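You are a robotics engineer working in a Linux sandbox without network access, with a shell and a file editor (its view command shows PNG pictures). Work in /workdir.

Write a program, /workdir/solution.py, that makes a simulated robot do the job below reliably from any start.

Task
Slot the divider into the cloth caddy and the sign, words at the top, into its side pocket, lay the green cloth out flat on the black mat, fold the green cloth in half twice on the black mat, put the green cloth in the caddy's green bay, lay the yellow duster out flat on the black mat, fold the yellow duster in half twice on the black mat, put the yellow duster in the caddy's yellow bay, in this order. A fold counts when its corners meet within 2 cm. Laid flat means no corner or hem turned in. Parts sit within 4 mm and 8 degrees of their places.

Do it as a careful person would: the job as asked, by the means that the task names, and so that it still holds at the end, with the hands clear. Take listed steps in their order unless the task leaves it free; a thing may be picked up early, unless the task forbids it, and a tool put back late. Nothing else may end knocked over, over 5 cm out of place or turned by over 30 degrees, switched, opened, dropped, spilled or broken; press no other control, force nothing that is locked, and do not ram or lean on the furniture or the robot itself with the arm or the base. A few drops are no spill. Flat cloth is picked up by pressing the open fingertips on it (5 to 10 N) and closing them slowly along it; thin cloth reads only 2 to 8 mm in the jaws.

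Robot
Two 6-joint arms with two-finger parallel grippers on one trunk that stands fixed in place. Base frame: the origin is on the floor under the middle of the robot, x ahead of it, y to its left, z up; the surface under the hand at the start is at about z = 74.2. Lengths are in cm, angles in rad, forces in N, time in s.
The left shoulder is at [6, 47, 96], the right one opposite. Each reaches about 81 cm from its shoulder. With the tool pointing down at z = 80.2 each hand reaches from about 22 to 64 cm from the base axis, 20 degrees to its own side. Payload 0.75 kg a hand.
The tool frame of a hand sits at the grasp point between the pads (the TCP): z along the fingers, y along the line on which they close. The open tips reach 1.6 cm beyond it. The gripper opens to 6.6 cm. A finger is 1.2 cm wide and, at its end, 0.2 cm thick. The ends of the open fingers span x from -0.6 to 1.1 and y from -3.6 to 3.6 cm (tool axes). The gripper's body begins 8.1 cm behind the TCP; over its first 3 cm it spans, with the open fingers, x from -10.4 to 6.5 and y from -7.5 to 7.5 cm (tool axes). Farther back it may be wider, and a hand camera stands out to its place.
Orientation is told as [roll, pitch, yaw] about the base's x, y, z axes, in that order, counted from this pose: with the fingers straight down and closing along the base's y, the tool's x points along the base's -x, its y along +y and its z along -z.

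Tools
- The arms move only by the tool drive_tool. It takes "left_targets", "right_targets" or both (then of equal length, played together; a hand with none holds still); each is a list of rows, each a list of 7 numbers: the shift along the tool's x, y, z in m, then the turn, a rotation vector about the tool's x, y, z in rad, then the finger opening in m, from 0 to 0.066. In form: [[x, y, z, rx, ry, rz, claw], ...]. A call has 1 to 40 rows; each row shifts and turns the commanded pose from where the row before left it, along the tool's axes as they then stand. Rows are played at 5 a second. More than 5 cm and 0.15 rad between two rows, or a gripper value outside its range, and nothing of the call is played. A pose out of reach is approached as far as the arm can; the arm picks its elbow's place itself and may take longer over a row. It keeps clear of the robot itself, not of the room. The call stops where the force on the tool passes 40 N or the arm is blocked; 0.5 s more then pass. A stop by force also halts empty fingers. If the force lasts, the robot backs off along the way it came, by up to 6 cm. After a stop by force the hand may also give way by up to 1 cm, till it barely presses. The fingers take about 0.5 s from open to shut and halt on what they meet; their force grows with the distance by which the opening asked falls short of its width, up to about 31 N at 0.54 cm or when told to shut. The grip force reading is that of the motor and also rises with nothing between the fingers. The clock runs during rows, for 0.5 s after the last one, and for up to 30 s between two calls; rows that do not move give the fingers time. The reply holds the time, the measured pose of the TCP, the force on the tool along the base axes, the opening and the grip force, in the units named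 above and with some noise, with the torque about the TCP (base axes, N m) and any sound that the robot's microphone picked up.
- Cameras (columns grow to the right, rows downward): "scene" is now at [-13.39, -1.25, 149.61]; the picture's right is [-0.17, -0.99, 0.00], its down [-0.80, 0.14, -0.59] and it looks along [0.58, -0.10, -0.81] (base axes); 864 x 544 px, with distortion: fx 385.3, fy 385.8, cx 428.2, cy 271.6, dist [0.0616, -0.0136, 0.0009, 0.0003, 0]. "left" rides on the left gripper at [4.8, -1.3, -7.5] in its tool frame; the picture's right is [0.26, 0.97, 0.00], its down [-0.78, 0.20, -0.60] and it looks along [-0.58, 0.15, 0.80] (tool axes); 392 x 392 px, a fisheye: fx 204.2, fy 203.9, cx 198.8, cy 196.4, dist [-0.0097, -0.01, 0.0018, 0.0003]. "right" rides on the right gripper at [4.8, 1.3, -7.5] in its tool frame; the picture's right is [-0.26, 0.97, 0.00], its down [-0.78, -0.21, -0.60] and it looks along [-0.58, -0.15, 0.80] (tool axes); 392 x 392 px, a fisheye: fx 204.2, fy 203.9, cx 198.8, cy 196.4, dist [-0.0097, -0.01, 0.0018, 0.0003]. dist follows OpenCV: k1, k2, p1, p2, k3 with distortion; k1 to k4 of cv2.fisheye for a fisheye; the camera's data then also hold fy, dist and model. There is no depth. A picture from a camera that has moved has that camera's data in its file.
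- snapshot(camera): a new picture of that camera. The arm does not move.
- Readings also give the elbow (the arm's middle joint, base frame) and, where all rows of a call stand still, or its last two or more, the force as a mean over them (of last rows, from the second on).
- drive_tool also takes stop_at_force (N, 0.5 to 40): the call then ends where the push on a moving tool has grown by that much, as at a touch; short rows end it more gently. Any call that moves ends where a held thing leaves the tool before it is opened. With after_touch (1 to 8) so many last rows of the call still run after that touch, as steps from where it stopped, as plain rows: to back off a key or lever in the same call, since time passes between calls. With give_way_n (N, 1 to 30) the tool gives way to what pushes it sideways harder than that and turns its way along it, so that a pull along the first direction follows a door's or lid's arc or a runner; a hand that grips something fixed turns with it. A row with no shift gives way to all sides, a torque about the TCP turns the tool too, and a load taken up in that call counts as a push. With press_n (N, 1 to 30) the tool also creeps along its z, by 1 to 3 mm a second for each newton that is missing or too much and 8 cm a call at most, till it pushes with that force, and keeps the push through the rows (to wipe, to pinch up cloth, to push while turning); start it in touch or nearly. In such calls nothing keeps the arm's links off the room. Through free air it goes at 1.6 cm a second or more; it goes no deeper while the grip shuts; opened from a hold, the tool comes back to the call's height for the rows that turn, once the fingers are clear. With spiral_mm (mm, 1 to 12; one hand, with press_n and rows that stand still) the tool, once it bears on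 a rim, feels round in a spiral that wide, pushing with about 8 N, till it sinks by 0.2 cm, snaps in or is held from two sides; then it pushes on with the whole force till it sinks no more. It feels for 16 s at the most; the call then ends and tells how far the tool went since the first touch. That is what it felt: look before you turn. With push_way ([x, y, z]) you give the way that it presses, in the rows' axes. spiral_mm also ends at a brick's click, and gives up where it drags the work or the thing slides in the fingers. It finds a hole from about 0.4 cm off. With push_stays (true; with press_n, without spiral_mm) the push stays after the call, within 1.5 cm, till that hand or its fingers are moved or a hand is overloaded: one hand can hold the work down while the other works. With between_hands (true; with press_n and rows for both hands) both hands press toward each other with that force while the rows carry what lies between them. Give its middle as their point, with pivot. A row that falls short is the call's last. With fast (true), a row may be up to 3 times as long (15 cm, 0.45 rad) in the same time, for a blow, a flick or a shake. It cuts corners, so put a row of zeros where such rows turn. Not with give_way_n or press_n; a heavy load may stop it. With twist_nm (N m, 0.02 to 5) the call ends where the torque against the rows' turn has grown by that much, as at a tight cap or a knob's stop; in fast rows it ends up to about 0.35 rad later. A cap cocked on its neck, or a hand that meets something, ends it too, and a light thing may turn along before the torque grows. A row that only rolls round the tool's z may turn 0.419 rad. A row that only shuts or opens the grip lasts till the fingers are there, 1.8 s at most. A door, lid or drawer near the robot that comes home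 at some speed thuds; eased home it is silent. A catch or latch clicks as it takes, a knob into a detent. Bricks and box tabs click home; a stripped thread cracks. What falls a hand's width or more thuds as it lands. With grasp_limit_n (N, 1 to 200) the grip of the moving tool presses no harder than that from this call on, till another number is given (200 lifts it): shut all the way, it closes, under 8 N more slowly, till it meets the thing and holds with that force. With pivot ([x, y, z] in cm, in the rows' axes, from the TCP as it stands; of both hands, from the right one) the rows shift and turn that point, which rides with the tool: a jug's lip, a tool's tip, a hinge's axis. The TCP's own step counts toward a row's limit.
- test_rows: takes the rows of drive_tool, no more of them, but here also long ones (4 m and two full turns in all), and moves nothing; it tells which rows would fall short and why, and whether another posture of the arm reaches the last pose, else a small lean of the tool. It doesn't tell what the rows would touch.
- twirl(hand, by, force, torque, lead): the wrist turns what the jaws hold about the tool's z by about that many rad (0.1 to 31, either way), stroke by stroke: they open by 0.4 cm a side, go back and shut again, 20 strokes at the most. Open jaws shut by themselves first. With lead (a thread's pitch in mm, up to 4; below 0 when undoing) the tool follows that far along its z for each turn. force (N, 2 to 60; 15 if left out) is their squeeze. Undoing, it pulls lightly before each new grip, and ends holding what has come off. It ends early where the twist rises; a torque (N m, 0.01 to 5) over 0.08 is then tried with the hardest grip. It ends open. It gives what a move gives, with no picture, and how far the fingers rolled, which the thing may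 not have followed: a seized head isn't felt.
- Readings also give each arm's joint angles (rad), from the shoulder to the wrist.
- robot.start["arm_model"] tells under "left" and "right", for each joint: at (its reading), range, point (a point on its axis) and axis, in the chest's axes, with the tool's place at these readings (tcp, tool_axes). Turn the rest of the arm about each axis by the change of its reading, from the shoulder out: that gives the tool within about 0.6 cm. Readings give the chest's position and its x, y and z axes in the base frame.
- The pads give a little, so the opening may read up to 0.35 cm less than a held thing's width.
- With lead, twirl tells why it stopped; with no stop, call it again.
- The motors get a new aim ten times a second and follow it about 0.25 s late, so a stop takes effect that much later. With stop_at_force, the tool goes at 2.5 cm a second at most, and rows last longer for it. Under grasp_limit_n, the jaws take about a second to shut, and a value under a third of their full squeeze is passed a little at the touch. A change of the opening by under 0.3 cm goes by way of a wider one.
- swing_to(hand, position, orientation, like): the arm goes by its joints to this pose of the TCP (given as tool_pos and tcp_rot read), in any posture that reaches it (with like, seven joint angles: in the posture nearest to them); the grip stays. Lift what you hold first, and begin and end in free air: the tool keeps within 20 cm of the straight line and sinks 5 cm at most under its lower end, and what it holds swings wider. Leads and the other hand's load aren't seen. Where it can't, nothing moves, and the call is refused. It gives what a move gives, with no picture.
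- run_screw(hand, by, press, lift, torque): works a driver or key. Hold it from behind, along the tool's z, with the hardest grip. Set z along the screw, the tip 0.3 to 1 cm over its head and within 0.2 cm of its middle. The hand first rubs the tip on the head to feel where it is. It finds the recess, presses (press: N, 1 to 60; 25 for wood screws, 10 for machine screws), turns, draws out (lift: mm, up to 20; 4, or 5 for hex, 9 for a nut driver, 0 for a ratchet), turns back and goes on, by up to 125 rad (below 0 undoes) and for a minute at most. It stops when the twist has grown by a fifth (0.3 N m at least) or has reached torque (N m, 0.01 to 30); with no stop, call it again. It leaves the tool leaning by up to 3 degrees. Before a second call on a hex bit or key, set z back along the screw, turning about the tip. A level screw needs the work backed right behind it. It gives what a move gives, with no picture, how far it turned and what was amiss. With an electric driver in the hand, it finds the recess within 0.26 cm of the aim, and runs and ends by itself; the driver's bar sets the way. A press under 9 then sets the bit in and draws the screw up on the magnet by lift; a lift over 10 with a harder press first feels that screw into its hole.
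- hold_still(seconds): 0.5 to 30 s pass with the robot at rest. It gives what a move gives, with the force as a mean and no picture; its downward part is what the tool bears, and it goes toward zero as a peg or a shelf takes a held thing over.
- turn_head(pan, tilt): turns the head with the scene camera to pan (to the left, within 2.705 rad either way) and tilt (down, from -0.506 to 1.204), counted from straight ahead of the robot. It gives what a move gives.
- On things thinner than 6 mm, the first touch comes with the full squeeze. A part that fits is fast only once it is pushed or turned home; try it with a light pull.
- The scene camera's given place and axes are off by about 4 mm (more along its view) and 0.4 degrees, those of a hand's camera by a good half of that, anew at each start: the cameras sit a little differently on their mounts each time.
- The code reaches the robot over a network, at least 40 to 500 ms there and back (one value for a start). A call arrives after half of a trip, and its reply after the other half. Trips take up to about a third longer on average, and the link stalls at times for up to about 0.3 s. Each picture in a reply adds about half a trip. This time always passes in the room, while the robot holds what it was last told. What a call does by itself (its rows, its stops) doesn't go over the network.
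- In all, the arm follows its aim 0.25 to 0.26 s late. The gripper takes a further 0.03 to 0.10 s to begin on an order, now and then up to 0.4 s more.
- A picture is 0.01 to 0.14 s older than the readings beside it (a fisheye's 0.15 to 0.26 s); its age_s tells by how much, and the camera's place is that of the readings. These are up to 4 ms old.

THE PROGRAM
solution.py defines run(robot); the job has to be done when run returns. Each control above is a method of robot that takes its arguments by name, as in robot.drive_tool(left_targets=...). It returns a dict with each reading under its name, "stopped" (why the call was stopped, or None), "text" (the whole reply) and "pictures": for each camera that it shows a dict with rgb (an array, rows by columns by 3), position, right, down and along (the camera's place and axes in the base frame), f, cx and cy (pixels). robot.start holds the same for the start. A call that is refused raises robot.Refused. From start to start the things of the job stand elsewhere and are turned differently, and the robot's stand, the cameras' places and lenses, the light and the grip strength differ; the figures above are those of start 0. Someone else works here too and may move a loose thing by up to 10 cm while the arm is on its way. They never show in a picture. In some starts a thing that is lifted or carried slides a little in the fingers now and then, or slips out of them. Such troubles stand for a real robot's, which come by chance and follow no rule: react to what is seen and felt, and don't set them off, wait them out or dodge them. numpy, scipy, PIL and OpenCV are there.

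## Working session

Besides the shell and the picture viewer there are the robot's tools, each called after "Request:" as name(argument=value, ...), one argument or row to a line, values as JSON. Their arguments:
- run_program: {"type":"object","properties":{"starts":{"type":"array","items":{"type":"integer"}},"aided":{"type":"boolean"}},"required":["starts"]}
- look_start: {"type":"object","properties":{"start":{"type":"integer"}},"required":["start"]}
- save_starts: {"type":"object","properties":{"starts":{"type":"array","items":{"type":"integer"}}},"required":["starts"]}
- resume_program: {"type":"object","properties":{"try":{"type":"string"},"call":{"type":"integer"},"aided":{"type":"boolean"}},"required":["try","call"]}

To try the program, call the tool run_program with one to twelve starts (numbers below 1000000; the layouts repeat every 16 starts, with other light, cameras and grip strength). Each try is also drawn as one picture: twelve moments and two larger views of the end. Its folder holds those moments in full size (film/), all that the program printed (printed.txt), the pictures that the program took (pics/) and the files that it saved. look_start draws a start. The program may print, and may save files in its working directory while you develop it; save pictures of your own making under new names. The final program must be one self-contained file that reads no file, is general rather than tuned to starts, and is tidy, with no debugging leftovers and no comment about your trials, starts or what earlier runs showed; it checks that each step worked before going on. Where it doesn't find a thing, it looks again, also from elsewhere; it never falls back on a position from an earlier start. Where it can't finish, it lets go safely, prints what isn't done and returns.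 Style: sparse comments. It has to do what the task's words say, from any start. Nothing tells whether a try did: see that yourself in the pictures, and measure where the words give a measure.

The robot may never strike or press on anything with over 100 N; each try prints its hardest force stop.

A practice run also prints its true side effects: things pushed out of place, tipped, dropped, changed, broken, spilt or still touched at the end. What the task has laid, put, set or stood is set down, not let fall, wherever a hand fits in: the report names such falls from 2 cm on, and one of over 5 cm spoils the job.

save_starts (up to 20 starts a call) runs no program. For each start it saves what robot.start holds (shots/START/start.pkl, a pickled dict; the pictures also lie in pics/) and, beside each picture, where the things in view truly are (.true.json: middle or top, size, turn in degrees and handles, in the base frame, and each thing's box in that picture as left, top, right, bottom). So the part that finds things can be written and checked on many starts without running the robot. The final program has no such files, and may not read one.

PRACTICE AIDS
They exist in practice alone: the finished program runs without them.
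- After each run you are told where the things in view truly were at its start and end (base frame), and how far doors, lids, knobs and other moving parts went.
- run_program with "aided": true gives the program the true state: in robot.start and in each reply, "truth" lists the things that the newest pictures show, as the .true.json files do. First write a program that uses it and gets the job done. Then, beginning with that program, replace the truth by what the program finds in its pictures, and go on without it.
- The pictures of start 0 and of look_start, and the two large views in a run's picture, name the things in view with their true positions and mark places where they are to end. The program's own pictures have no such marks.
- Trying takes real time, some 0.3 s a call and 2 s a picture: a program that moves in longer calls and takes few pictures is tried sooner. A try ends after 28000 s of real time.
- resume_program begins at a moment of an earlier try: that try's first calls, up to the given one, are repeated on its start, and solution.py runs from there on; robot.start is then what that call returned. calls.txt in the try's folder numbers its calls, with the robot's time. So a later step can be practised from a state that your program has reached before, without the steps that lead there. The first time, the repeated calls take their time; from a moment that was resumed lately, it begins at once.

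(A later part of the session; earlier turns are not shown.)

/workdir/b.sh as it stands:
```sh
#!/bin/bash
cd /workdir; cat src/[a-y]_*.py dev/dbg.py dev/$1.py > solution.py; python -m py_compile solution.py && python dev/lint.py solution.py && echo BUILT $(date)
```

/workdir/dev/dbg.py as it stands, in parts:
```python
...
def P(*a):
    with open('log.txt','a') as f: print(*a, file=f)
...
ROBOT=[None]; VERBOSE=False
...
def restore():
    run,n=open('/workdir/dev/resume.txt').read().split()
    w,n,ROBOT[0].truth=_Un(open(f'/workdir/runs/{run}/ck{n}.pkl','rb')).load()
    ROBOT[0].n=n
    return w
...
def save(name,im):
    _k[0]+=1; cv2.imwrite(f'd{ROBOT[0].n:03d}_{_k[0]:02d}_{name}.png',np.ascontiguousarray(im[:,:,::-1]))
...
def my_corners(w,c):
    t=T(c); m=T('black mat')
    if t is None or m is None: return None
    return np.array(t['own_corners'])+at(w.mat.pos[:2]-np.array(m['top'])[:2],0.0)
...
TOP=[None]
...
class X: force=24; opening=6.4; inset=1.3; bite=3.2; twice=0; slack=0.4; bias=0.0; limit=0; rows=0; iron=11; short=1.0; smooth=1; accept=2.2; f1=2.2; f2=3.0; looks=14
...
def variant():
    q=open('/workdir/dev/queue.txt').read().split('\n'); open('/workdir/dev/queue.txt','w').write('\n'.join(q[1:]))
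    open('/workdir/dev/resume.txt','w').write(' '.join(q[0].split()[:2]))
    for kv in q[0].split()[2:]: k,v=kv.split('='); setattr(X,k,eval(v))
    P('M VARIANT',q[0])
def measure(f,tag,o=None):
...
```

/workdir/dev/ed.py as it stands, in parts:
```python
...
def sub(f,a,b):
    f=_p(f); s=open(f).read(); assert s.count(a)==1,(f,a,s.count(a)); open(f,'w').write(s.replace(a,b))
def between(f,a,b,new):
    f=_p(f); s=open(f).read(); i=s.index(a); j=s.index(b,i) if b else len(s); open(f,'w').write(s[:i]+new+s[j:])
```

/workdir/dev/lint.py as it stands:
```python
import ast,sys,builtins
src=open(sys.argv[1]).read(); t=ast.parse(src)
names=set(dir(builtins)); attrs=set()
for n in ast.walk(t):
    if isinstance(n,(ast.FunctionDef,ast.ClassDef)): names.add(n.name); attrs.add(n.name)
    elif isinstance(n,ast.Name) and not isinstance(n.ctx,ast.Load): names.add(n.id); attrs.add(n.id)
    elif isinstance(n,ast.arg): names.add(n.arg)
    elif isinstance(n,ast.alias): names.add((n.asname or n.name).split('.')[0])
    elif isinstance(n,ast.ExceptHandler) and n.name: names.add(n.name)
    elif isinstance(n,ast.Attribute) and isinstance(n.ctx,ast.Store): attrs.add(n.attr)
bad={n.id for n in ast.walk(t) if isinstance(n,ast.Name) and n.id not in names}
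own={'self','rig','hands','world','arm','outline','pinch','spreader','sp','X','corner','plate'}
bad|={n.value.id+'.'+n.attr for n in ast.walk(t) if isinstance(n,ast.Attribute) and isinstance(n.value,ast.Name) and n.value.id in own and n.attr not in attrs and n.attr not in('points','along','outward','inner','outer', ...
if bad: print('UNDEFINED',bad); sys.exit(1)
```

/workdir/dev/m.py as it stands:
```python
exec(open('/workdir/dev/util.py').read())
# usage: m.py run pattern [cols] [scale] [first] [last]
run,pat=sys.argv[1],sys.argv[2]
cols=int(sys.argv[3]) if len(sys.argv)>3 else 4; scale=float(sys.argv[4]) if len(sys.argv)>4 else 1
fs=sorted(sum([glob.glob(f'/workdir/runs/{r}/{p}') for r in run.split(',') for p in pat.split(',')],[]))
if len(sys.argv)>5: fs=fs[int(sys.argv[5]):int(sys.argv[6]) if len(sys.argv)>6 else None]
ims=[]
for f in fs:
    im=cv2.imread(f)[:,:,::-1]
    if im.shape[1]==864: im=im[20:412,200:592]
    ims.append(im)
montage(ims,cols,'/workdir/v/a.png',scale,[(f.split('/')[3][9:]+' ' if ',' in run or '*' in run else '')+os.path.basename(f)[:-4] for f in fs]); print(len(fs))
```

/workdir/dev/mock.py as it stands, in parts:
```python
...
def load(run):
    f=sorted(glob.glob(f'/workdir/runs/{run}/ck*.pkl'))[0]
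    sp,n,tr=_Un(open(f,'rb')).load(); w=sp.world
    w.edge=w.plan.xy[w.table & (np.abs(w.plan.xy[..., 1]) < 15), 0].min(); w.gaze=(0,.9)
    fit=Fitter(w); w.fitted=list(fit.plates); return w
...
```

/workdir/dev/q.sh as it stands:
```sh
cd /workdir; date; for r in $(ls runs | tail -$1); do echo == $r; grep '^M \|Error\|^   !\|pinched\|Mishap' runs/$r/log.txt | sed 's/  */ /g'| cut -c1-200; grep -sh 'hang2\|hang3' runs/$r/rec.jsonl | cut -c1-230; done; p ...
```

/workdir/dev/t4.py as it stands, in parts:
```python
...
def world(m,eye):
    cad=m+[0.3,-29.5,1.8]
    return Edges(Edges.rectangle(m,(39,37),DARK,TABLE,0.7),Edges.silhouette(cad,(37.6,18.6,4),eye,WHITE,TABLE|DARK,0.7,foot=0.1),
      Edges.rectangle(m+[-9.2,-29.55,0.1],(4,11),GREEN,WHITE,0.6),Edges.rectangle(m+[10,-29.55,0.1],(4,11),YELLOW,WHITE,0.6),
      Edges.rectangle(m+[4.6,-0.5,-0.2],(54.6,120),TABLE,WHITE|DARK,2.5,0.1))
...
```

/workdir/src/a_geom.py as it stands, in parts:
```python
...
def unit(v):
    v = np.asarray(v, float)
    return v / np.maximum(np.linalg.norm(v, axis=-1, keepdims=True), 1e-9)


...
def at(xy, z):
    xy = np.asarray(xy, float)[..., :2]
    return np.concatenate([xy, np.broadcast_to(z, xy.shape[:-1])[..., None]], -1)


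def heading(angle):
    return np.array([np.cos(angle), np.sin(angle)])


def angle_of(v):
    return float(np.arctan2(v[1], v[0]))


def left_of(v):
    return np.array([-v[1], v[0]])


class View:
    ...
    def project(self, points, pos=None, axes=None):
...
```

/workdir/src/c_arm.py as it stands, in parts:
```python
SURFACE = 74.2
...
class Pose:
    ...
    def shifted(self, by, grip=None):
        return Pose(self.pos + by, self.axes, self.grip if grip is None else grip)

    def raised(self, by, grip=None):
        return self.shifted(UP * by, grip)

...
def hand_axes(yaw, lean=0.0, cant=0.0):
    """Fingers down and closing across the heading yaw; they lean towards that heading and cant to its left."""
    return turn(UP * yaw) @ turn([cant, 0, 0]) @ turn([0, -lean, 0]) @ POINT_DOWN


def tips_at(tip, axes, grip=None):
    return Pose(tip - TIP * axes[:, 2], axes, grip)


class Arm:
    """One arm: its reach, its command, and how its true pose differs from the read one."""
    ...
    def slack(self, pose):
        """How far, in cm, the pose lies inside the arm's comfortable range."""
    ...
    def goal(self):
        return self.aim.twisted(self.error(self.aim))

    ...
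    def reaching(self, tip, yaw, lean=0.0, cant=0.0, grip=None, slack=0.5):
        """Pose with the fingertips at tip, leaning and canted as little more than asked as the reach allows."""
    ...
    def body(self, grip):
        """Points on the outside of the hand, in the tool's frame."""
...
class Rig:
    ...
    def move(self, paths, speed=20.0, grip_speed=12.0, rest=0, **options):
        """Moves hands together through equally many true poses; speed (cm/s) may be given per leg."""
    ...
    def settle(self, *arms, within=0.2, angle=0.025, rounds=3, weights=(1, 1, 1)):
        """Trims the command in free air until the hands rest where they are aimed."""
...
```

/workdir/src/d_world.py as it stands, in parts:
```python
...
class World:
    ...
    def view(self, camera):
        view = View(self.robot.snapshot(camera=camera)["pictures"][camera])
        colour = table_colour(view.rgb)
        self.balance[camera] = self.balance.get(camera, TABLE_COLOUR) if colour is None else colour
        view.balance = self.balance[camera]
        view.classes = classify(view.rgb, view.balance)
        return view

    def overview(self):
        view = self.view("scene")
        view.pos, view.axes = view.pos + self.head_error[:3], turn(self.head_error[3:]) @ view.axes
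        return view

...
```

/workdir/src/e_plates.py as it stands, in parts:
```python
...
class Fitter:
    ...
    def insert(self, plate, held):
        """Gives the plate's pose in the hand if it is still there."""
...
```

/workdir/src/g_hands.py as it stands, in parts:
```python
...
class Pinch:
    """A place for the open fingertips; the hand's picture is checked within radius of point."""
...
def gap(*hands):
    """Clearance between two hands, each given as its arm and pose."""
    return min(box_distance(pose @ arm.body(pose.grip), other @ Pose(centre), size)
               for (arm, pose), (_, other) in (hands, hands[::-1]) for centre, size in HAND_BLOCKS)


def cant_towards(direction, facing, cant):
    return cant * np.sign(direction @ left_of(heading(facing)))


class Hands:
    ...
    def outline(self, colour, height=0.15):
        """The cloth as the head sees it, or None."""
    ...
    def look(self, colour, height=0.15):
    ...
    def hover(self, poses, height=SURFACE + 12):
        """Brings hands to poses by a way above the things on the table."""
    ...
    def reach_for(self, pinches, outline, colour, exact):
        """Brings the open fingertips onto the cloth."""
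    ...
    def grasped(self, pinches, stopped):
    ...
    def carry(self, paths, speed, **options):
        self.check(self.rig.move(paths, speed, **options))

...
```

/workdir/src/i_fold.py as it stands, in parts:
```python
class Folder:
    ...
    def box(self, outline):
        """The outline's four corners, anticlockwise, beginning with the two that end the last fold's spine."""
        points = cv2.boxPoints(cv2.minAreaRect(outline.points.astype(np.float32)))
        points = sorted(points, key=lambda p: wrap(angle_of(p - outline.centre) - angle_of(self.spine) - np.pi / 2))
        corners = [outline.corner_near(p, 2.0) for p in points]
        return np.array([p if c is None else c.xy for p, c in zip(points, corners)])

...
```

```bash
cd /workdir && for r in 051_start68 052_start60 053_start68 054_start68 055_start60; do echo == $r; grep '^M' runs/$r/log.txt | sed 's/  */ /g; s/\[ /[/g' | cut -c1-230 | grep -v "options\|bar"; done; ls runs/054_start68/*.png | head -30
```

```text
== 051_start68
M VARIANT 036_start68 200 slack=-0.5
M g f1 201 t326 WORST 0.8 [-0.3 -0.3 0.7] [-0.2 -0.1 0.6] box [15.2 28.1] at [-16. -1.6]
M start 203 w [4.5, 4.47] [[31.0, -21.4, 0.9], [31.9, 6.0, 1.0], [32.2, 6.3, 0.3], [31.2, -21.3, 0.3]] tips [[43.2, 4.8, 6.5], [30.8, 5.4, 6.0]]
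M true bite 3.101738276446347 inset 1.5113169206539985
M nip 221 w [1.05, 0.68] [[31.4, -19.8, 0.8], [31.5, 4.5, 5.1], [31.7, 4.7, 2.5], [31.5, -19.8, 0.3]] tips [[42.7, 5.2, 2.6], [33.4, 4.3, 3.2]]
M hang 224 w [0.65, 0.65] [[21.7, -5.0, 2.6], [20.6, -6.4, 29.9], [19.6, -6.8, 27.6], [18.0, -4.4, 2.2]] tips [[20.5, 4.9, 28.2], [20.0, -4.9, 28.2]]
M half 228 w [0.62, 0.65] [[30.4, -5.3, 0.5], [45.7, -6.4, 12.8], [45.2, -6.8, 10.3], [29.6, -4.5, 1.5]] tips [[46.2, 4.8, 10.9], [45.6, -4.7, 10.9]]
M over 234 w [0.5, 0.65] [[30.9, -5.5, 0.4], [33.3, -5.1, 4.1], [32.7, -5.5, 1.6], [30.1, -4.8, 1.4]] tips [[33.3, 6.3, 2.2], [33.0, -3.3, 2.2]]
M open 239 w [4.22, 4.25] [[31.7, -5.7, 0.3], [33.3, -5.0, 3.6], [32.9, -5.3, 0.8], [30.8, -5.0, 1.0]] tips [[31.9, 6.4, 1.1], [31.9, -3.2, 1.9]]
M up 242 w [4.17, 4.2] [[31.4, -5.7, 0.4], [31.4, -5.1, 3.8], [32.6, -5.4, 1.4], [30.5, -4.9, 1.3]] tips [[31.4, 6.9, 5.9], [31.3, -3.9, 6.4]]
M g f2 244 t383 XY 2.2 3d 3.5 [-0.9 0.8 0.9] [1.2 0.3 1. ] [0. 0.6 3.4] box [14.4 15.2] at [-16.1 0.7]
== 052_start60
M VARIANT 034_start60 329 slack=-0.5
M y f1 330 t632 WORST 1.9 [-0.3 1.1 0.9] [-0.5 1.8 0.4] box [14.2 28.1] at [-13.2 2.9]
== 053_start68
M VARIANT 036_start68 200 slack=-0.5 anchor=1 c0=0.08
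M g f1 201 t326 WORST 0.8 [-0.3 -0.3 0.7] [-0.2 -0.1 0.6] box [15.2 28.1] at [-16. -1.6]
M start 203 w [4.5, 4.47] [[31.0, -21.4, 0.9], [31.9, 6.0, 1.0], [32.2, 6.3, 0.3], [31.2, -21.3, 0.3]] tips [[43.3, 4.9, 6.4], [30.9, 5.5, 6.1]]
M true bite 3.0777923171525026 inset 1.372736043988672
== 054_start68
M VARIANT 036_start68 200 slack=-0.5 b=5.6 c0=0 force=24 inset=1.3 over=0.5
M g f1 201 t326 WORST 0.8 [-0.3 -0.3 0.7] [-0.2 -0.1 0.6] box [15.2 28.1] at [-16. -1.6]
== 055_start60
M VARIANT 034_start60 329 slack=-1 anchor=1 c0=0.0
M y f1 330 t632 WORST 1.9 [-0.3 1.1 0.9] [-0.5 1.8 0.4] box [14.2 28.1] at [-13.2 2.9]
M start 332 w [4.44, 4.49] [[34.8, -18.0, 0.1], [34.3, -16.2, 0.5], [34.1, 10.0, 1.0], [34.4, 8.9, 0.1]] tips [[45.4, 9.0, 4.6], [33.8, 9.0, 5.2]]
M true bite 2.621064737559687 inset 2.2856481977415712
M nip 354 w [0.22, 0.85] [[36.4, -17.4, 0.1], [35.7, -15.6, 0.5], [33.8, 7.2, 3.5], [35.0, 7.2, 2.5]] tips [[44.0, 8.9, 0.6], [36.1, 6.5, 3.1]]
M hang 357 w [0.24, 0.78] [[18.4, 8.6, -1.7], [19.0, -8.4, 3.8], [19.5, -7.0, 28.9], [16.4, 9.9, 15.3]] tips [[19.9, 4.5, 27.0], [20.0, -4.8, 28.6]]
M half 361 w [0.24, 0.77] [[25.1, 1.9, 1.6], [29.8, -9.6, 0.9], [45.2, -6.8, 11.4], [42.1, 14.0, 0.3]] tips [[45.1, 4.9, 8.6], [45.8, -4.5, 11.1]]
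M over 366 w [0.24, 0.27] [[24.6, 1.5, 2.0], [31.6, -9.3, 0.9], [30.1, -3.4, 2.2], [38.0, 15.3, -0.1]] tips [[30.1, 7.7, 1.5], [30.2, -1.6, 1.6]]
M open 371 w [4.28, 4.23] [[24.8, 1.7, 1.6], [32.4, -9.6, 0.9], [28.4, -3.3, 0.3], [37.8, 15.5, -0.1]] tips [[28.3, 7.8, 0.6], [28.7, -1.5, 0.9]]
M up 374 w [4.19, 4.21] [[24.7, 1.3, 1.6], [32.2, -9.9, 0.9], [27.4, -3.2, -0.1], [37.8, 15.3, -0.1]] tips [[28.4, 7.4, 5.8], [28.4, -1.9, 5.8]]
M y f2 376 t693 XY 25.8 3d 25.8 [-10.4 -18.5 0. ] [-5.6 -25.2 1. ] [-13.1 -14. 1.7] box [15.7 24.4] at [-17.1 7.6]
runs/054_start68/d201_01_look.png
runs/054_start68/film.png
```

```bash
cd /workdir && cat > dev/p_u.py <<'EOF'
X.ins=2.0; X.b=2.4; X.c=0.33; X.l=0.55; X.sails=((0.55,0,0.9),(0.55,1,1.2),(0.55,2,1.2),(0.7,2,1.3)); X.side=1; X.go=0; X.d=3.2; X.nl=0.6; X.nc=0.15; X.g=5.0
def zs(f,tag):
    f.world.overview(); f.world.last=None; c=my_corners(f.world,f.colour)
    P('M  ',tag,ROBOT[0].n,'w',[a.width for a in f.rig.arms],np.round(c[f.order]-f.c0,1).tolist(),'tips',[np.round(a.pose.tip-at(f.c0[0],SURFACE),1).tolist() for a in f.rig.arms]); return c[f.order]
def shot(f,arm,tag):
    v=f.world.view(arm.name); c=v.project(arm.read.tip).astype(int); save('s_'+tag,cv2.resize(v.rgb[max(c[1]-150,0):c[1]+70,c[0]-110:c[0]+110],(320,320),interpolation=cv2.INTER_CUBIC))
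def head(f,tag,at_=(36,0,78.)):
    v=f.world.overview(); f.world.last=None; c=v.project(np.array(at_)).astype(int); save('s_'+tag,cv2.resize(v.rgb[c[1]-60:c[1]+50,c[0]-55:c[0]+55],(320,320),interpolation=cv2.INTER_CUBIC))
def fold_u(self,outline):
    hands,rig=self.hands,self.rig; th=self.thickness; side=X.side
    c=my_corners(self.world,self.colour); k=np.argsort(-side*c[:,1]); self.order=sorted(k[:2],key=lambda i:c[i,2])+sorted(k[2:],key=lambda i:c[i,2]); self.c0=c[self.order]
    corners=self.box(outline); far=rig.left if side>0 else rig.right; near=rig.other(far)
    end,corner,other=corners[[1,2,0]] if side>0 else corners[[0,3,1]]; P('M   box',corners.tolist(),'true',self.c0.tolist())
    o=unit(end-other); u=left_of(o)*np.sign(left_of(o)@(end-corner))
    rim=outline.rim(end-X.ins*o,-u); opening=X.b+1.6; yaw=angle_of(-o); cant=X.c
    tip=at(rim-u*(X.b-opening/2*np.cos(cant)),SURFACE+opening/2*np.sin(cant)+0.1+0.5*np.sin(X.l))
    pose=tips_at(tip,hand_axes(yaw,X.l,cant_towards(-u,yaw,cant)),opening); P('M   slack',far.slack(pose),'low',(pose@far.body(opening))[48:,2].min()-SURFACE)
    p=Pinch(far,pose,rim,12); hands.reach_for([p],outline,self.colour,False)
    y=pose.axes[:,1]*np.sign(pose.axes[:2,1]@-u)
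    closed=p.pose.raised(-0.4).shifted(at(y,-y[2])*opening/2,0.0)
    stopped=rig.move({far:closed},4,grip_speed=2.5,rest=2); shot(self,far,'spine')
    hands.grasped([p],stopped); zs(self,'spine')
    a=(rim-corner)@u-X.b+0.6; b=X.ins
    for k,(al,w,psi) in enumerate(X.sails):
        t=np.cos(al)*u-np.sin(al)*o; m=np.sin(al)*u+np.cos(al)*o
        pp=a*np.sin(al)-b*np.cos(al)+w; q=a*np.cos(al)+b*np.sin(al)
        tip=at(corner+q*t+(pp*np.cos(psi)-w)*m,SURFACE+pp*np.sin(psi)+0.5); face=angle_of(t)
        pose=tips_at(tip,hand_axes(face,-0.75,cant_towards(-m,face,min(np.pi/2-psi,0.4))),0.0)
        hands.carry({far:pose},6,rest=1); rig.settle(far,rounds=1)
        spot=at(corner+X.d*t+(-w+(w+1.2)*np.cos(psi))*m,SURFACE+0.5)
        grip=tips_at(spot,hand_axes(face,X.nl,cant_towards(-m,face,X.nc)),X.g); hov=grip.shifted(-5*grip.axes[:,2])
        P('M   slacks',round(far.slack(pose),1),round(near.slack(grip),1),round(near.slack(hov),1),'gap',round(gap((far,pose),(near,grip)),1))
        if k==0: hands.hover({near:hov.shifted(at(-3*t,0.0))})
        hands.carry({near:hov},8,rest=1)
        zs(self,'s%d'%k); shot(self,near,'h%d'%k); head(self,'h%d'%k,at(corner+5*t,77.))
    if X.go:
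        hands.carry({near:grip},5,rest=1); shot(self,near,'in'); zs(self,'in')
        rig.grip({near:0.0},4,rest=2); shot(self,near,'shut'); zs(self,'shut')
        hands.carry({near:near.goal.raised(5.0,0.0)},6,rest=1); shot(self,near,'up'); zs(self,'up')
@guarded
def run(robot):
    variant(); f=restore(); TOP[0]=f; h=f.hands; colour=f.colour
    o=h.look(colour,0.15+f.thickness); measure(f,'f1',o)
    fold_u(f,o)
EOF
./b.sh p_u; printf '036_start68 200 go=1\n034_start60 329 go=0\n' > dev/queue.txt
```

```text
BUILT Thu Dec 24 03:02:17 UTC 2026
```

Request:
resume_program(
  try="036_start68",
  call=200,
  aided=true,
)

```text
start 68: the program ran to its end; ended at 382 s after 66 calls; force stops 0; side effects: wipes green is still touched; picture: runs/067_start68/film.png
truly, at the start (base frame, cm): red divider middle [50.3, -5.5, 76.7], turned -102.0 degrees; white sign middle [47.7, -19.6, 77.7], turned -121.0 degrees; green cloth middle [38.2, 26.6, 76.8], its own corners [[44.0, 34.7, 75.1], [35.5, 30.0, 74.3], [30.8, 21.4, 74.3], [45.0, 33.8, 75.9]], 20% lying open; black mat top [47.7, -6.5, 74.2], turned -90.0 degrees; caddy's green bay top [38.4, -36.0, 74.4], turned -90.0 degrees; yellow duster middle [56.7, 24.0, 75.5], its own corners [[58.2, 31.0, 74.1], [60.7, 19.9, 74.1], [59.5, 19.0, 77.2], [52.8, 35.1, 74.2]], 31% lying open; caddy's yellow bay top [57.6, -36.0, 74.4], turned -90.0 degrees; cloth caddy middle [48.0, -37.0, 76.0], turned -90.0 degrees
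truly, at the end (base frame, cm): red divider middle [48.1, -36.1, 76.9], turned -90.0 degrees; white sign middle [48.0, -46.5, 77.9], turned -180.0 degrees; green cloth middle [37.5, -7.8, 75.1], its own corners [[31.2, -21.6, 75.0], [32.2, 6.0, 75.3], [31.4, 6.1, 74.5], [31.4, -21.6, 74.5]], 47% lying open; black mat top [47.7, -6.5, 74.2], turned -90.0 degrees; yellow duster middle [56.7, 24.0, 75.5], its own corners [[58.2, 31.0, 74.1], [60.7, 19.9, 74.1], [59.5, 19.0, 77.2], [52.8, 35.1, 74.2]], 31% lying open; caddy's yellow bay top [57.6, -36.1, 74.4], turned -90.0 degrees; cloth caddy middle [48.0, -37.1, 76.0], turned -90.0 degrees
```

Request:
resume_program(
  try="034_start60",
  call=329,
  aided=true,
)

```text
start 60: the program ran to its end; ended at 682 s after 57 calls; force stops 0; side effects: wipes yellow is still touched; picture: runs/068_start60/film.png
truly, at the start (base frame, cm): red divider middle [54.9, -1.1, 76.7], turned -95.0 degrees; white sign middle [53.3, -18.8, 77.7], turned -119.0 degrees; green cloth middle [38.3, 17.8, 76.9], its own corners [[44.6, 23.9, 74.6], [36.1, 20.5, 74.3], [30.8, 12.3, 74.5], [44.4, 26.4, 77.9]], 19% lying open; black mat top [47.7, -6.5, 74.2], turned -90.0 degrees; caddy's green bay top [38.4, -36.0, 74.4], turned -90.0 degrees; yellow duster middle [56.7, 24.0, 75.5], its own corners [[58.2, 31.0, 74.1], [60.7, 20.0, 74.1], [59.5, 19.0, 77.2], [52.7, 35.1, 74.2]], 31% lying open; caddy's yellow bay top [57.6, -36.0, 74.4], turned -90.0 degrees; cloth caddy middle [48.0, -37.0, 76.0], turned -90.0 degrees
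truly, at the end (base frame, cm): red divider middle [48.0, -35.9, 76.9], turned -90.0 degrees; white sign middle [48.1, -46.3, 77.9], turned -180.0 degrees; green cloth middle [38.2, -35.4, 75.6], its own corners [[30.3, -29.3, 75.9], [33.1, -27.3, 75.1], [33.6, -27.6, 74.7], [31.9, -29.3, 74.7]], 29% lying open; black mat top [47.7, -6.5, 74.2], turned -90.0 degrees; yellow duster middle [40.4, -3.2, 74.9], its own corners [[35.3, -17.5, 74.3], [34.7, -15.8, 74.7], [33.6, 10.4, 75.1], [34.0, 9.3, 74.3]], 47% lying open; caddy's yellow bay top [57.6, -36.0, 74.4], turned -90.0 degrees; cloth caddy middle [48.0, -37.0, 76.0], turned -90.0 degrees
```

```bash
cd /workdir && bash dev/q.sh 2 'd*_s_*.png' 6 0.85
```

```text
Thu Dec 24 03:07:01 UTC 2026
== 067_start68
M VARIANT 036_start68 200 go=1
M g f1 201 t326 WORST 0.8 [-0.3 -0.3 0.7] [-0.2 -0.1 0.6] box [15.2 28.1] at [-16. -1.6]
M box [[46.3510959015949, -21.72983853664852], [45.61509913357239, 5.521096124866373], [32.244386883247664, 6.289146061936123], [31.386572469461406, -21.843360233757444]] true [[32.23892544443671, 6.3
M slack 2.0475617801085293 low 4.2150721110978395
 pinched left 0.65 at [45.62 3.52] [-1.24 -0.13 -0.26] [ 8.32 -5.02 0.62] 337.0
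M spine 210 w [0.57, 4.47] [[0.0, 0.1, 0.0], [0.9, 0.3, 0.0], [-0.1, 0.0, 0.0], [-0.1, 0.1, -0.1]] tips [[11.3, -3.0, 3.1], [4.2, -42.2, 19.9]]
 ! 215 344.5 ['left hand out of reach, approached as far as the arm can: row 1 (row 1: joint 2 at its end (1 is at the shoulder); short by 2.0 cm and 0.14 rad)']
M slacks -10.0 -4.1 -5.2 gap 5.1
 ! 218 350.2 ['right hand out of reach, approached as far as the arm can: row 1 (row 1: joint 2 at its end (1 is at the shoulder); short by 4.5 cm and 0.14 rad)']
 ! 221 352.7 ['right hand out of reach, approached as far as the arm can: row 1 (row 1: joint 2 at its end (1 is at the shoulder); short by 3.3 cm and 0.122 rad)']
M s0 222 w [0.55, 4.92] [[-0.4, 0.3, 0.0], [0.6, 0.5, 0.1], [0.0, 0.2, 0.0], [-0.1, 0.3, -0.1]] tips [[10.7, -2.8, 3.2], [-0.5, -1.6, 6.7]]
 ! 229 357.4 ['left hand out of reach, approached as far as the arm can: row 1 (row 1: joint 2 at its end (1 is at the shoulder); short by 3.9 cm and 0.14 rad)']
M slacks -10.4 -3.2 -4.3 gap 5.2
 ! 231 359.1 ['right hand out of reach, approached as far as the arm can: row 1 (row 1: joint 2 at its end (1 is at the shoulder); short by 2.4 cm and 0.14 rad)']
M s1 232 w [0.55, 4.92] [[-0.6, 0.3, 0.0], [0.4, 0.5, 0.1], [0.0, 0.2, 0.0], [0.0, 0.3, -0.1]] tips [[10.3, -2.7, 3.7], [-0.6, -1.6, 6.7]]
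 ! 239 363.8 ['left hand out of reach, approached as far as the arm can: row 1 (row 1: joint 2 at its end (1 is at the shoulder); short by 3.7 cm and 0.14 rad)']
M slacks -10.5 -3.0 -3.7 gap 5.4
 ! 241 365.4 ['right hand out of reach, approached as far as the arm can: row 1 (row 1: joint 2 at its end (1 is at the shoulder); short by 1.9 cm and 0.105 rad)']
M s2 242 w [0.55, 4.92] [[-0.7, 0.3, 0.0], [0.4, 0.5, 0.1], [0.0, 0.2, 0.0], [0.0, 0.3, -0.1]] tips [[10.0, -2.9, 4.2], [-0.6, -1.8, 6.2]]
 ! 248 369.3 ['left hand out of reach, approached as far as the arm can: row 1 (row 1: joint 2 at its end (1 is at the shoulder); short by 4.8 cm and 0.14 rad)']
M slacks -11.6 -3.5 -5.0 gap 5.4
 ! 251 371.9 ['right hand out of reach, approached as far as the arm can: row 1 (row 1: joint 2 at its end (1 is at the shoulder); short by 1.6 cm and 0.14 rad)']
M s3 252 w [0.55, 4.92] [[-0.9, 0.3, 0.0], [0.2, 0.5, 0.1], [0.1, 0.2, 0.0], [0.1, 0.3, -0.1]] tips [[9.4, -2.9, 4.4], [-0.6, -1.8, 6.8]]
 ! 258 376.1 ['right hand out of reach, approached as far as the arm can: row 1 (row 1: joint 2 at its end (1 is at the shoulder); short by 4.6 cm and 0.14 rad)']
M in 260 w [0.55, 4.92] [[-0.9, 0.3, 0.0], [0.2, 0.5, 0.1], [0.1, 0.2, 0.0], [0.1, 0.3, -0.1]] tips [[9.4, -2.9, 4.5], [0.0, -2.8, 5.8]]
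M shut 263 w [0.55, 0.0] [[-0.9, 0.3, 0.0], [0.2, 0.5, 0.1], [0.1, 0.2, 0.0], [0.1, 0.3, -0.1]] tips [[9.4, -3.0, 4.5], [0.1, -3.0, 7.9]]
M up 266 w [0.55, 0.0] [[-0.9, 0.3, 0.0], [0.2, 0.5, 0.1], [0.1, 0.2, 0.0], [0.1, 0.3, -0.1]] tips [[9.4, -3.0, 4.6], [0.1, -3.0, 12.9]]
== 068_start60
M VARIANT 034_start60 329 go=0
M y f1 330 t632 WORST 1.9 [-0.3 1.1 0.9] [-0.5 1.8 0.4] box [14.2 28.1] at [-13.2 2.9]
M box [[46.705776666768, -17.60808339240901], [47.749903871588145, 9.942551886262546], [34.76546430798156, 9.999967532817703], [35.077334449216764, -18.01554423955372]] true [[34.358595708856576, 8.87
M slack 1.9383100043854178 low 4.2150721110978395
 pinched left 0.22 at [47.82 7.94] [-1.2 -0.25 0.13] [ 7.87 -4.2 2.33] 643.5
M spine 340 w [0.22, 4.49] [[-0.1, 0.0, 0.0], [-0.1, 0.0, -0.1], [0.0, 0.0, 0.0], [0.0, 0.0, 0.0]] tips [[11.3, -1.5, 3.6], [2.4, -45.1, 18.9]]
 ! 345 651.0 ['left hand out of reach, approached as far as the arm can: row 1 (row 1: joint 2 at its end (1 is at the shoulder); short by 1.9 cm and 0.14 rad)']
M slacks -10.2 -9.0 -10.2 gap 4.9
 ! 348 657.1 ['right hand out of reach, approached as far as the arm can: row 1 (row 1: joint 2 at its end (1 is at the shoulder); short by 4.8 cm and 0.14 rad)']
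 ! 351 659.9 ['right hand out of reach, approached as far as the arm can: row 1 (row 1: joint 2 at its end (1 is at the shoulder); short by 4.8 cm and 0.14 rad)']
M s0 352 w [0.21, 4.96] [[0.0, 0.2, 0.0], [-0.1, 0.2, -0.1], [0.1, 0.2, 0.0], [0.1, 0.2, 0.0]] tips [[10.7, -2.0, 3.5], [0.2, -4.8, 6.3]]
 ! 359 664.8 ['left hand out of reach, approached as far as the arm can: row 1 (row 1: joint 2 at its end (1 is at the shoulder); short by 3.2 cm and 0.14 rad)']
M slacks -10.4 -8.0 -9.3 gap 5.0
 ! 362 667.2 ['right hand out of reach, approached as far as the arm can: row 1 (row 1: joint 2 at its end (1 is at the shoulder); short by 5.0 cm and 0.14 rad)']
M s1 363 w [0.21, 4.96] [[-0.4, 0.2, 0.0], [-0.5, 0.2, -0.1], [0.3, 0.2, 0.0], [0.3, 0.2, 0.0]] tips [[10.3, -1.8, 4.0], [0.2, -4.9, 6.1]]
 ! 370 672.1 ['left hand out of reach, approached as far as the arm can: row 1 (row 1: joint 2 at its end (1 is at the shoulder); short by 3.7 cm and 0.14 rad)']
M slacks -10.4 -7.4 -8.7 gap 5.2
 ! 373 674.6 ['right hand out of reach, approached as far as the arm can: row 1 (row 1: joint 2 at its end (1 is at the shoulder); short by 5.0 cm and 0.14 rad)']
M s2 374 w [0.21, 4.96] [[-0.4, 0.2, 0.0], [-0.5, 0.2, -0.1], [0.3, 0.2, 0.0], [0.3, 0.2, 0.0]] tips [[9.9, -1.9, 4.5], [0.1, -4.9, 5.9]]
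 ! 380 678.6 ['left hand out of reach, approached as far as the arm can: row 1 (row 1: joint 2 at its end (1 is at the shoulder); short by 4.8 cm and 0.14 rad)']
M slacks -10.9 -8.3 -9.9 gap 5.3
 ! 383 681.1 ['right hand out of reach, approached as far as the arm can: row 1 (row 1: joint 2 at its end (1 is at the shoulder); short by 4.8 cm and 0.14 rad)']
M s3 384 w [0.21, 4.96] [[-0.5, 0.2, 0.0], [-0.6, 0.2, -0.1], [0.4, 0.3, 0.0], [0.3, 0.2, 0.0]] tips [[9.5, -2.2, 5.0], [0.1, -4.9, 5.8]]
21
```

View /workdir/v/a.png

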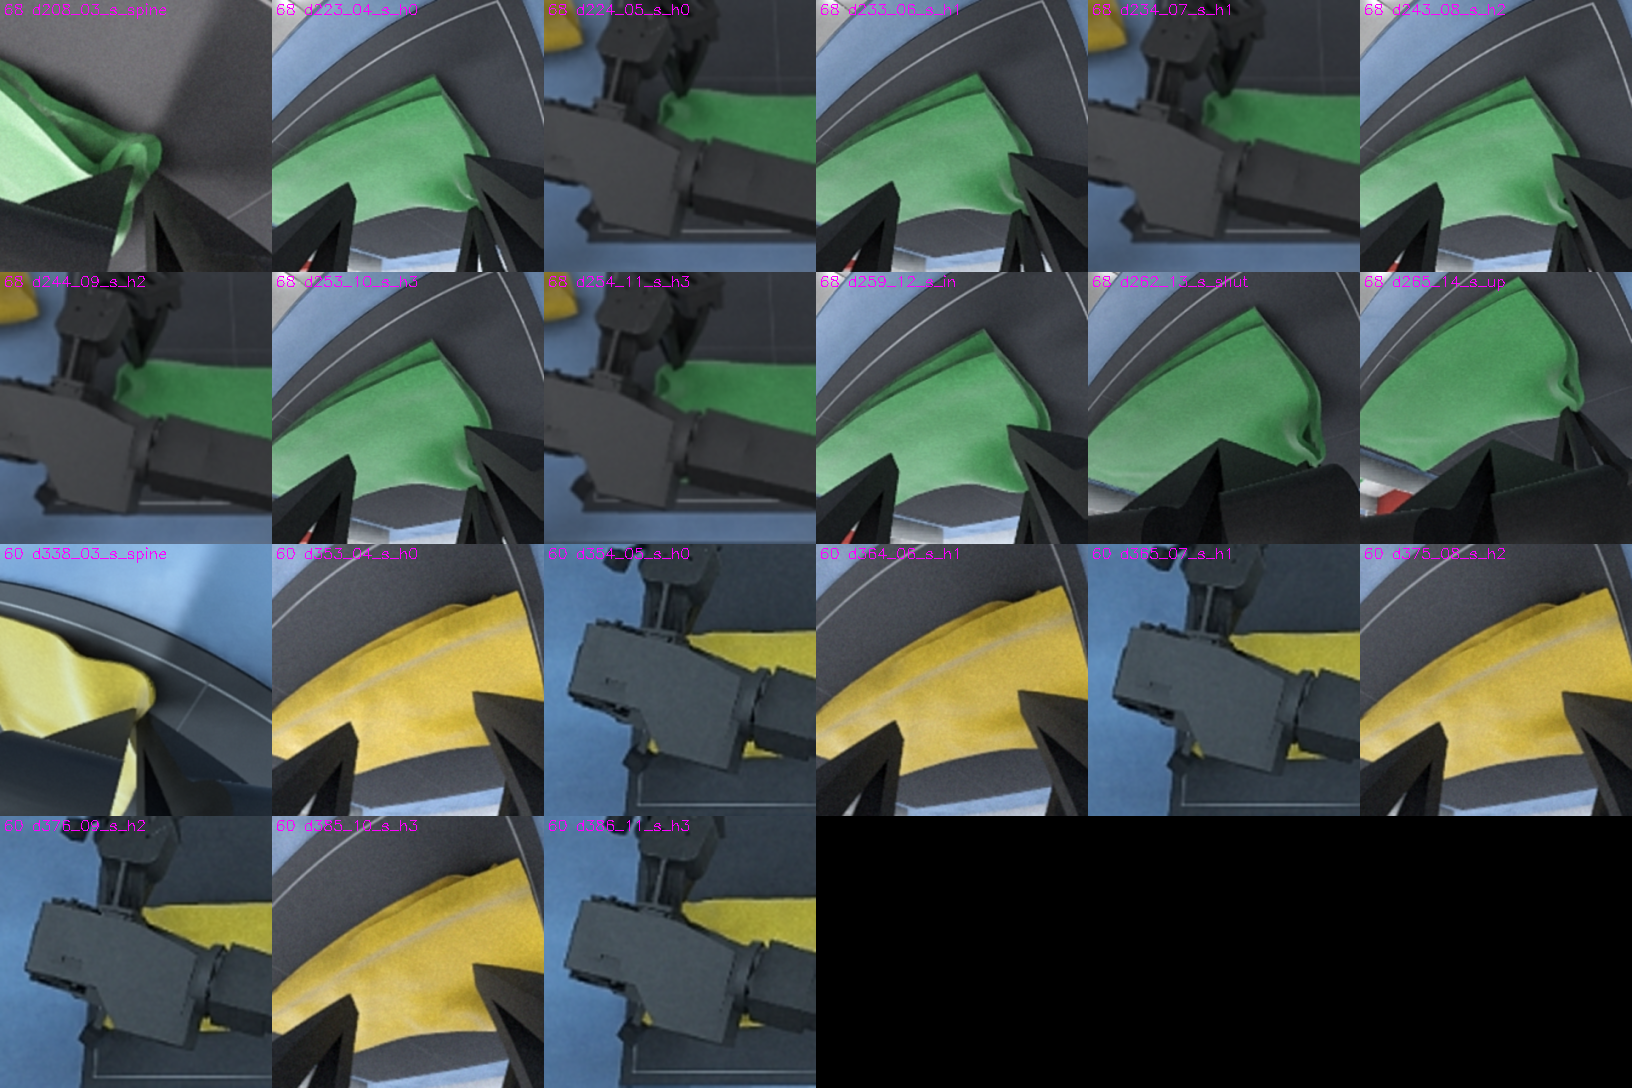

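```bash
cd /workdir && sed -n 1,30p dev/t_s2.py; cat > dev/t_u.py <<'EOF'
import pickle,glob,sys
src=''.join(open(f).read() for f in sorted(glob.glob('/workdir/src/[a-g]_*.py')))
exec(src)
np.set_printoptions(precision=2,suppress=True,linewidth=170)
start=pickle.load(open('/workdir/shots/0/start.pkl','rb'))
L,R=Arm('left',start),Arm('right',start)
def tilted(tip,face,tx,ty,grip=0.0):
    t=np.array([tx,ty]); return tips_at(np.array(tip,float)+[0,0,SURFACE],hand_axes(face,t@heading(face),t@left_of(heading(face))),grip)
if __name__=='__main__':
    print('L far: slack by ty for tx=-0.5')
    for tip in ((42,0,7),(40,-2,7),(42,3,7),(40,1,9)):
        print(tip,[[round(L.slack(tilted(tip,-0.5,tx,ty)),1) for ty in (-0.2,-0.4,-0.6,-0.8)] for tx in (-0.3,-0.5)])
    print('R near')
    for tip in ((32,1,0.5),(32,4,0.5),(32,7,0.5),(34,4,0.5),(34,7,.5)):
        print(tip,[round(R.slack(tilted(tip,-0.4,0.55,ty)),1) for ty in (0,-0.15,-0.3,-0.45)])
EOF
python dev/t_u.py
```

```text
exec(open('/workdir/dev/mock.py').read())
w=load('025_start48'); h=H[0]=Hands(w); L,R=w.rig.arms
# near = right; both face +y after the turn; right at y-5.5, left at y+5.5
def best(tipR,tipL,facing,cant):
    out=[]
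    for ln in (0.2,0.3,0.4,0.5,0.6,0.7):
        for lf in (0.2,0.1,0,-0.1,-0.2,-0.3,-0.4,-0.5):
            a=tips_at(tipR,hand_axes(facing,ln,cant),0.0); b=tips_at(tipL,hand_axes(facing,lf,cant),0.0)
            if min(R.slack(a),L.slack(b))>0.4 and gap((R,a),(L,b))>2.7: out.append((ln,lf))
    return out
for x,z,c in ((21,27,0.2),(21,12,0.4),(30,9,.45),(44,10,.3),(51,10,0.1),(46,11,0),(38,5.5,-.3),(35,1,0.08),(35,1,0)):
    for y in (-3,0,3,6):
        o=best(np.array([x,y-5.5,74.2+z]),np.array([x,y+5.5,74.2+z]),np.pi/2,c)
        print(x,z,c,y,len(o),[(k,[b for a,b in o if a==k][::6]) for k in sorted({a for a,b in o})])
print(hand_axes(np.pi/2,0,0.3)[:,2])
for k in (0,0.2,0.4,0.6,0.8,1):
    for cx,cy in ((38,3),(34,3),(30,3),(26,3)):
        f=k*np.pi/2; m=np.array([cx,cy,101.]); d=at(heading(f),0.)*5.5
        o=best(m-d,m+d,f,0); print(k,cx,len(o),[(k,[b for a,b in o if a==k][::6]) for k in sorted({a for a,b in o})])
L far: slack by ty for tx=-0.5
(42, 0, 7) [[-0.6, 2.4, 3.5, 2.6], [-3.5, -1.8, 1.2, 2.0]]
(40, -2, 7) [[-1.1, 2.4, 3.6, 2.5], [-3.5, -1.4, 1.4, 2.2]]
(42, 3, 7) [[1.6, 3.5, 4.2, 2.5], [-1.5, 1.1, 2.3, 2.7]]
(40, 1, 9) [[1.4, 3.9, 4.2, 2.5], [-1.5, 1.3, 2.9, 2.6]]
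R near
(32, 1, 0.5) [3.9, 2.8, 1.5, -0.1]
(32, 4, 0.5) [2.9, 1.5, -0.3, -3.2]
(32, 7, 0.5) [1.5, -0.4, -3.0, -4.3]
(34, 4, 0.5) [2.6, 1.2, -0.8, -3.2]
(34, 7, 0.5) [1.2, -0.9, -3.0, -4.8]
```

```bash
cd /workdir && python - <<'EOF'
import sys; sys.path.insert(0,'dev')
from ed import *
between('dev/p_u.py',"    a=(rim-corner)@u-X.b+0.6","@guarded","""    a=(rim-corner)@u-X.b+0.6; b=X.ins
    def tilted(tip,face,t,grip): return tips_at(tip,hand_axes(face,t@heading(face),t@left_of(heading(face))),grip)
    for k,(al,w,psi) in enumerate(X.sails):
        t=np.cos(al)*u-np.sin(al)*o; m=np.sin(al)*u+np.cos(al)*o
        pp=a*np.sin(al)-b*np.cos(al)+w; q=a*np.cos(al)+b*np.sin(al)
        tip=at(corner+q*t+(pp*np.cos(psi)-w)*m,SURFACE+pp*np.sin(psi)+0.5); face=angle_of(t)
        pose=tilted(tip,face,-0.4*u-0.6*o,0.0)
        hands.carry({far:pose},6,rest=1); rig.settle(far,rounds=1)
        spot=at(corner+X.d*t+(-w+(w+1.2)*np.cos(psi))*m,SURFACE+0.5)
        grip=near.reaching(spot,face+side*0.2,X.nl,0.0,X.g); hov=near.reaching(spot+at(-3*t,3.5),face+side*0.2,X.nl,0.0,X.g)
        P('M   slacks',round(far.slack(pose),1),round(near.slack(grip),1),round(near.slack(hov),1),'gap',round(gap((far,pose),(near,grip)),1),grip.axes[:,2])
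        if k==0: hands.hover({near:hov})
        hands.carry({near:hov},8,rest=1)
        zs(self,'s%d'%k); shot(self,near,'h%d'%k); shot(self,far,'f%d'%k)
    if X.go:
        hands.carry({near:grip},5,rest=1); shot(self,near,'in'); zs(self,'in')
        rig.grip({near:0.0},4,rest=2); shot(self,near,'shut'); zs(self,'shut')
        hands.carry({near:near.goal.raised(5.0,0.0)},6,rest=1); shot(self,near,'up'); zs(self,'up')
""")
sub('dev/p_u.py',"v.rgb[max(c[1]-150,0):c[1]+70,c[0]-110:c[0]+110],","v.rgb[max(c[1]-110,0):c[1]+110,c[0]-110:c[0]+110][::-1,::-1],")
EOF
cat dev/ed.py; tail -8 dev/p_u.py; ./b.sh p_u; printf '036_start68 200 go=1\n034_start60 329 go=1\n' > dev/queue.txt
```

```text
def _p(f): return f if f.startswith('/') else '/workdir/'+f if '/' in f else '/workdir/src/'+f
def sub(f,a,b):
    f=_p(f); s=open(f).read(); assert s.count(a)==1,(f,a,s.count(a)); open(f,'w').write(s.replace(a,b))
def between(f,a,b,new):
    f=_p(f); s=open(f).read(); i=s.index(a); j=s.index(b,i) if b else len(s); open(f,'w').write(s[:i]+new+s[j:])
        hands.carry({near:grip},5,rest=1); shot(self,near,'in'); zs(self,'in')
        rig.grip({near:0.0},4,rest=2); shot(self,near,'shut'); zs(self,'shut')
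        hands.carry({near:near.goal.raised(5.0,0.0)},6,rest=1); shot(self,near,'up'); zs(self,'up')
@guarded
def run(robot):
    variant(); f=restore(); TOP[0]=f; h=f.hands; colour=f.colour
    o=h.look(colour,0.15+f.thickness); measure(f,'f1',o)
    fold_u(f,o)
BUILT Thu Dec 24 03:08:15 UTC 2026
```

Request:
resume_program(
  try="036_start68",
  call=200,
  aided=true,
)

```text
start 68: the program ran to its end; ended at 368 s after 43 calls; force stops 0; side effects: wipes green is still touched; picture: runs/069_start68/film.png
truly, at the start (base frame, cm): red divider middle [50.3, -5.5, 76.7], turned -102.0 degrees; white sign middle [47.7, -19.6, 77.7], turned -121.0 degrees; green cloth middle [38.2, 26.6, 76.8], its own corners [[44.0, 34.7, 75.1], [35.5, 30.0, 74.3], [30.8, 21.4, 74.3], [45.0, 33.8, 75.9]], 20% lying open; black mat top [47.7, -6.5, 74.2], turned -90.0 degrees; caddy's green bay top [38.4, -36.0, 74.4], turned -90.0 degrees; yellow duster middle [56.7, 24.0, 75.5], its own corners [[58.2, 31.0, 74.1], [60.7, 19.9, 74.1], [59.5, 19.0, 77.2], [52.8, 35.1, 74.2]], 31% lying open; caddy's yellow bay top [57.6, -36.0, 74.4], turned -90.0 degrees; cloth caddy middle [48.0, -37.0, 76.0], turned -90.0 degrees
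truly, at the end (base frame, cm): red divider middle [48.1, -36.1, 76.9], turned -90.0 degrees; white sign middle [48.0, -46.5, 77.9], turned -180.0 degrees; green cloth middle [37.6, -7.4, 76.5], its own corners [[30.0, -19.5, 75.0], [33.3, 3.8, 80.4], [32.3, 4.6, 79.6], [30.3, -19.6, 74.5]], 41% lying open; black mat top [47.7, -6.5, 74.2], turned -90.0 degrees; yellow duster middle [56.7, 24.0, 75.5], its own corners [[58.2, 31.0, 74.1], [60.7, 19.9, 74.1], [59.5, 19.0, 77.2], [52.8, 35.1, 74.2]], 31% lying open; caddy's yellow bay top [57.6, -36.1, 74.4], turned -90.0 degrees; cloth caddy middle [48.0, -37.1, 76.0], turned -90.0 degrees
```

Request:
resume_program(
  try="034_start60",
  call=329,
  aided=true,
)

```text
start 60: the program ran to its end; ended at 682 s after 44 calls; force stops 0; side effects: wipes yellow is still touched; picture: runs/070_start60/film.png
truly, at the start (base frame, cm): red divider middle [54.9, -1.1, 76.7], turned -95.0 degrees; white sign middle [53.3, -18.8, 77.7], turned -119.0 degrees; green cloth middle [38.3, 17.8, 76.9], its own corners [[44.6, 23.9, 74.6], [36.1, 20.5, 74.3], [30.8, 12.3, 74.5], [44.4, 26.4, 77.9]], 19% lying open; black mat top [47.7, -6.5, 74.2], turned -90.0 degrees; caddy's green bay top [38.4, -36.0, 74.4], turned -90.0 degrees; yellow duster middle [56.7, 24.0, 75.5], its own corners [[58.2, 31.0, 74.1], [60.7, 20.0, 74.1], [59.5, 19.0, 77.2], [52.7, 35.1, 74.2]], 31% lying open; caddy's yellow bay top [57.6, -36.0, 74.4], turned -90.0 degrees; cloth caddy middle [48.0, -37.0, 76.0], turned -90.0 degrees
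truly, at the end (base frame, cm): red divider middle [48.0, -35.9, 76.9], turned -90.0 degrees; white sign middle [48.1, -46.3, 77.9], turned -180.0 degrees; green cloth middle [38.2, -35.4, 75.6], its own corners [[30.3, -29.3, 75.9], [33.1, -27.3, 75.1], [33.6, -27.6, 74.7], [31.9, -29.3, 74.7]], 29% lying open; black mat top [47.7, -6.5, 74.2], turned -90.0 degrees; yellow duster middle [40.6, -3.9, 75.8], its own corners [[34.7, -17.4, 74.3], [33.9, -14.9, 74.6], [35.7, 9.4, 78.7], [35.3, 9.5, 74.3]], 40% lying open; caddy's yellow bay top [57.6, -36.0, 74.4], turned -90.0 degrees; cloth caddy middle [48.0, -37.0, 76.0], turned -90.0 degrees
```

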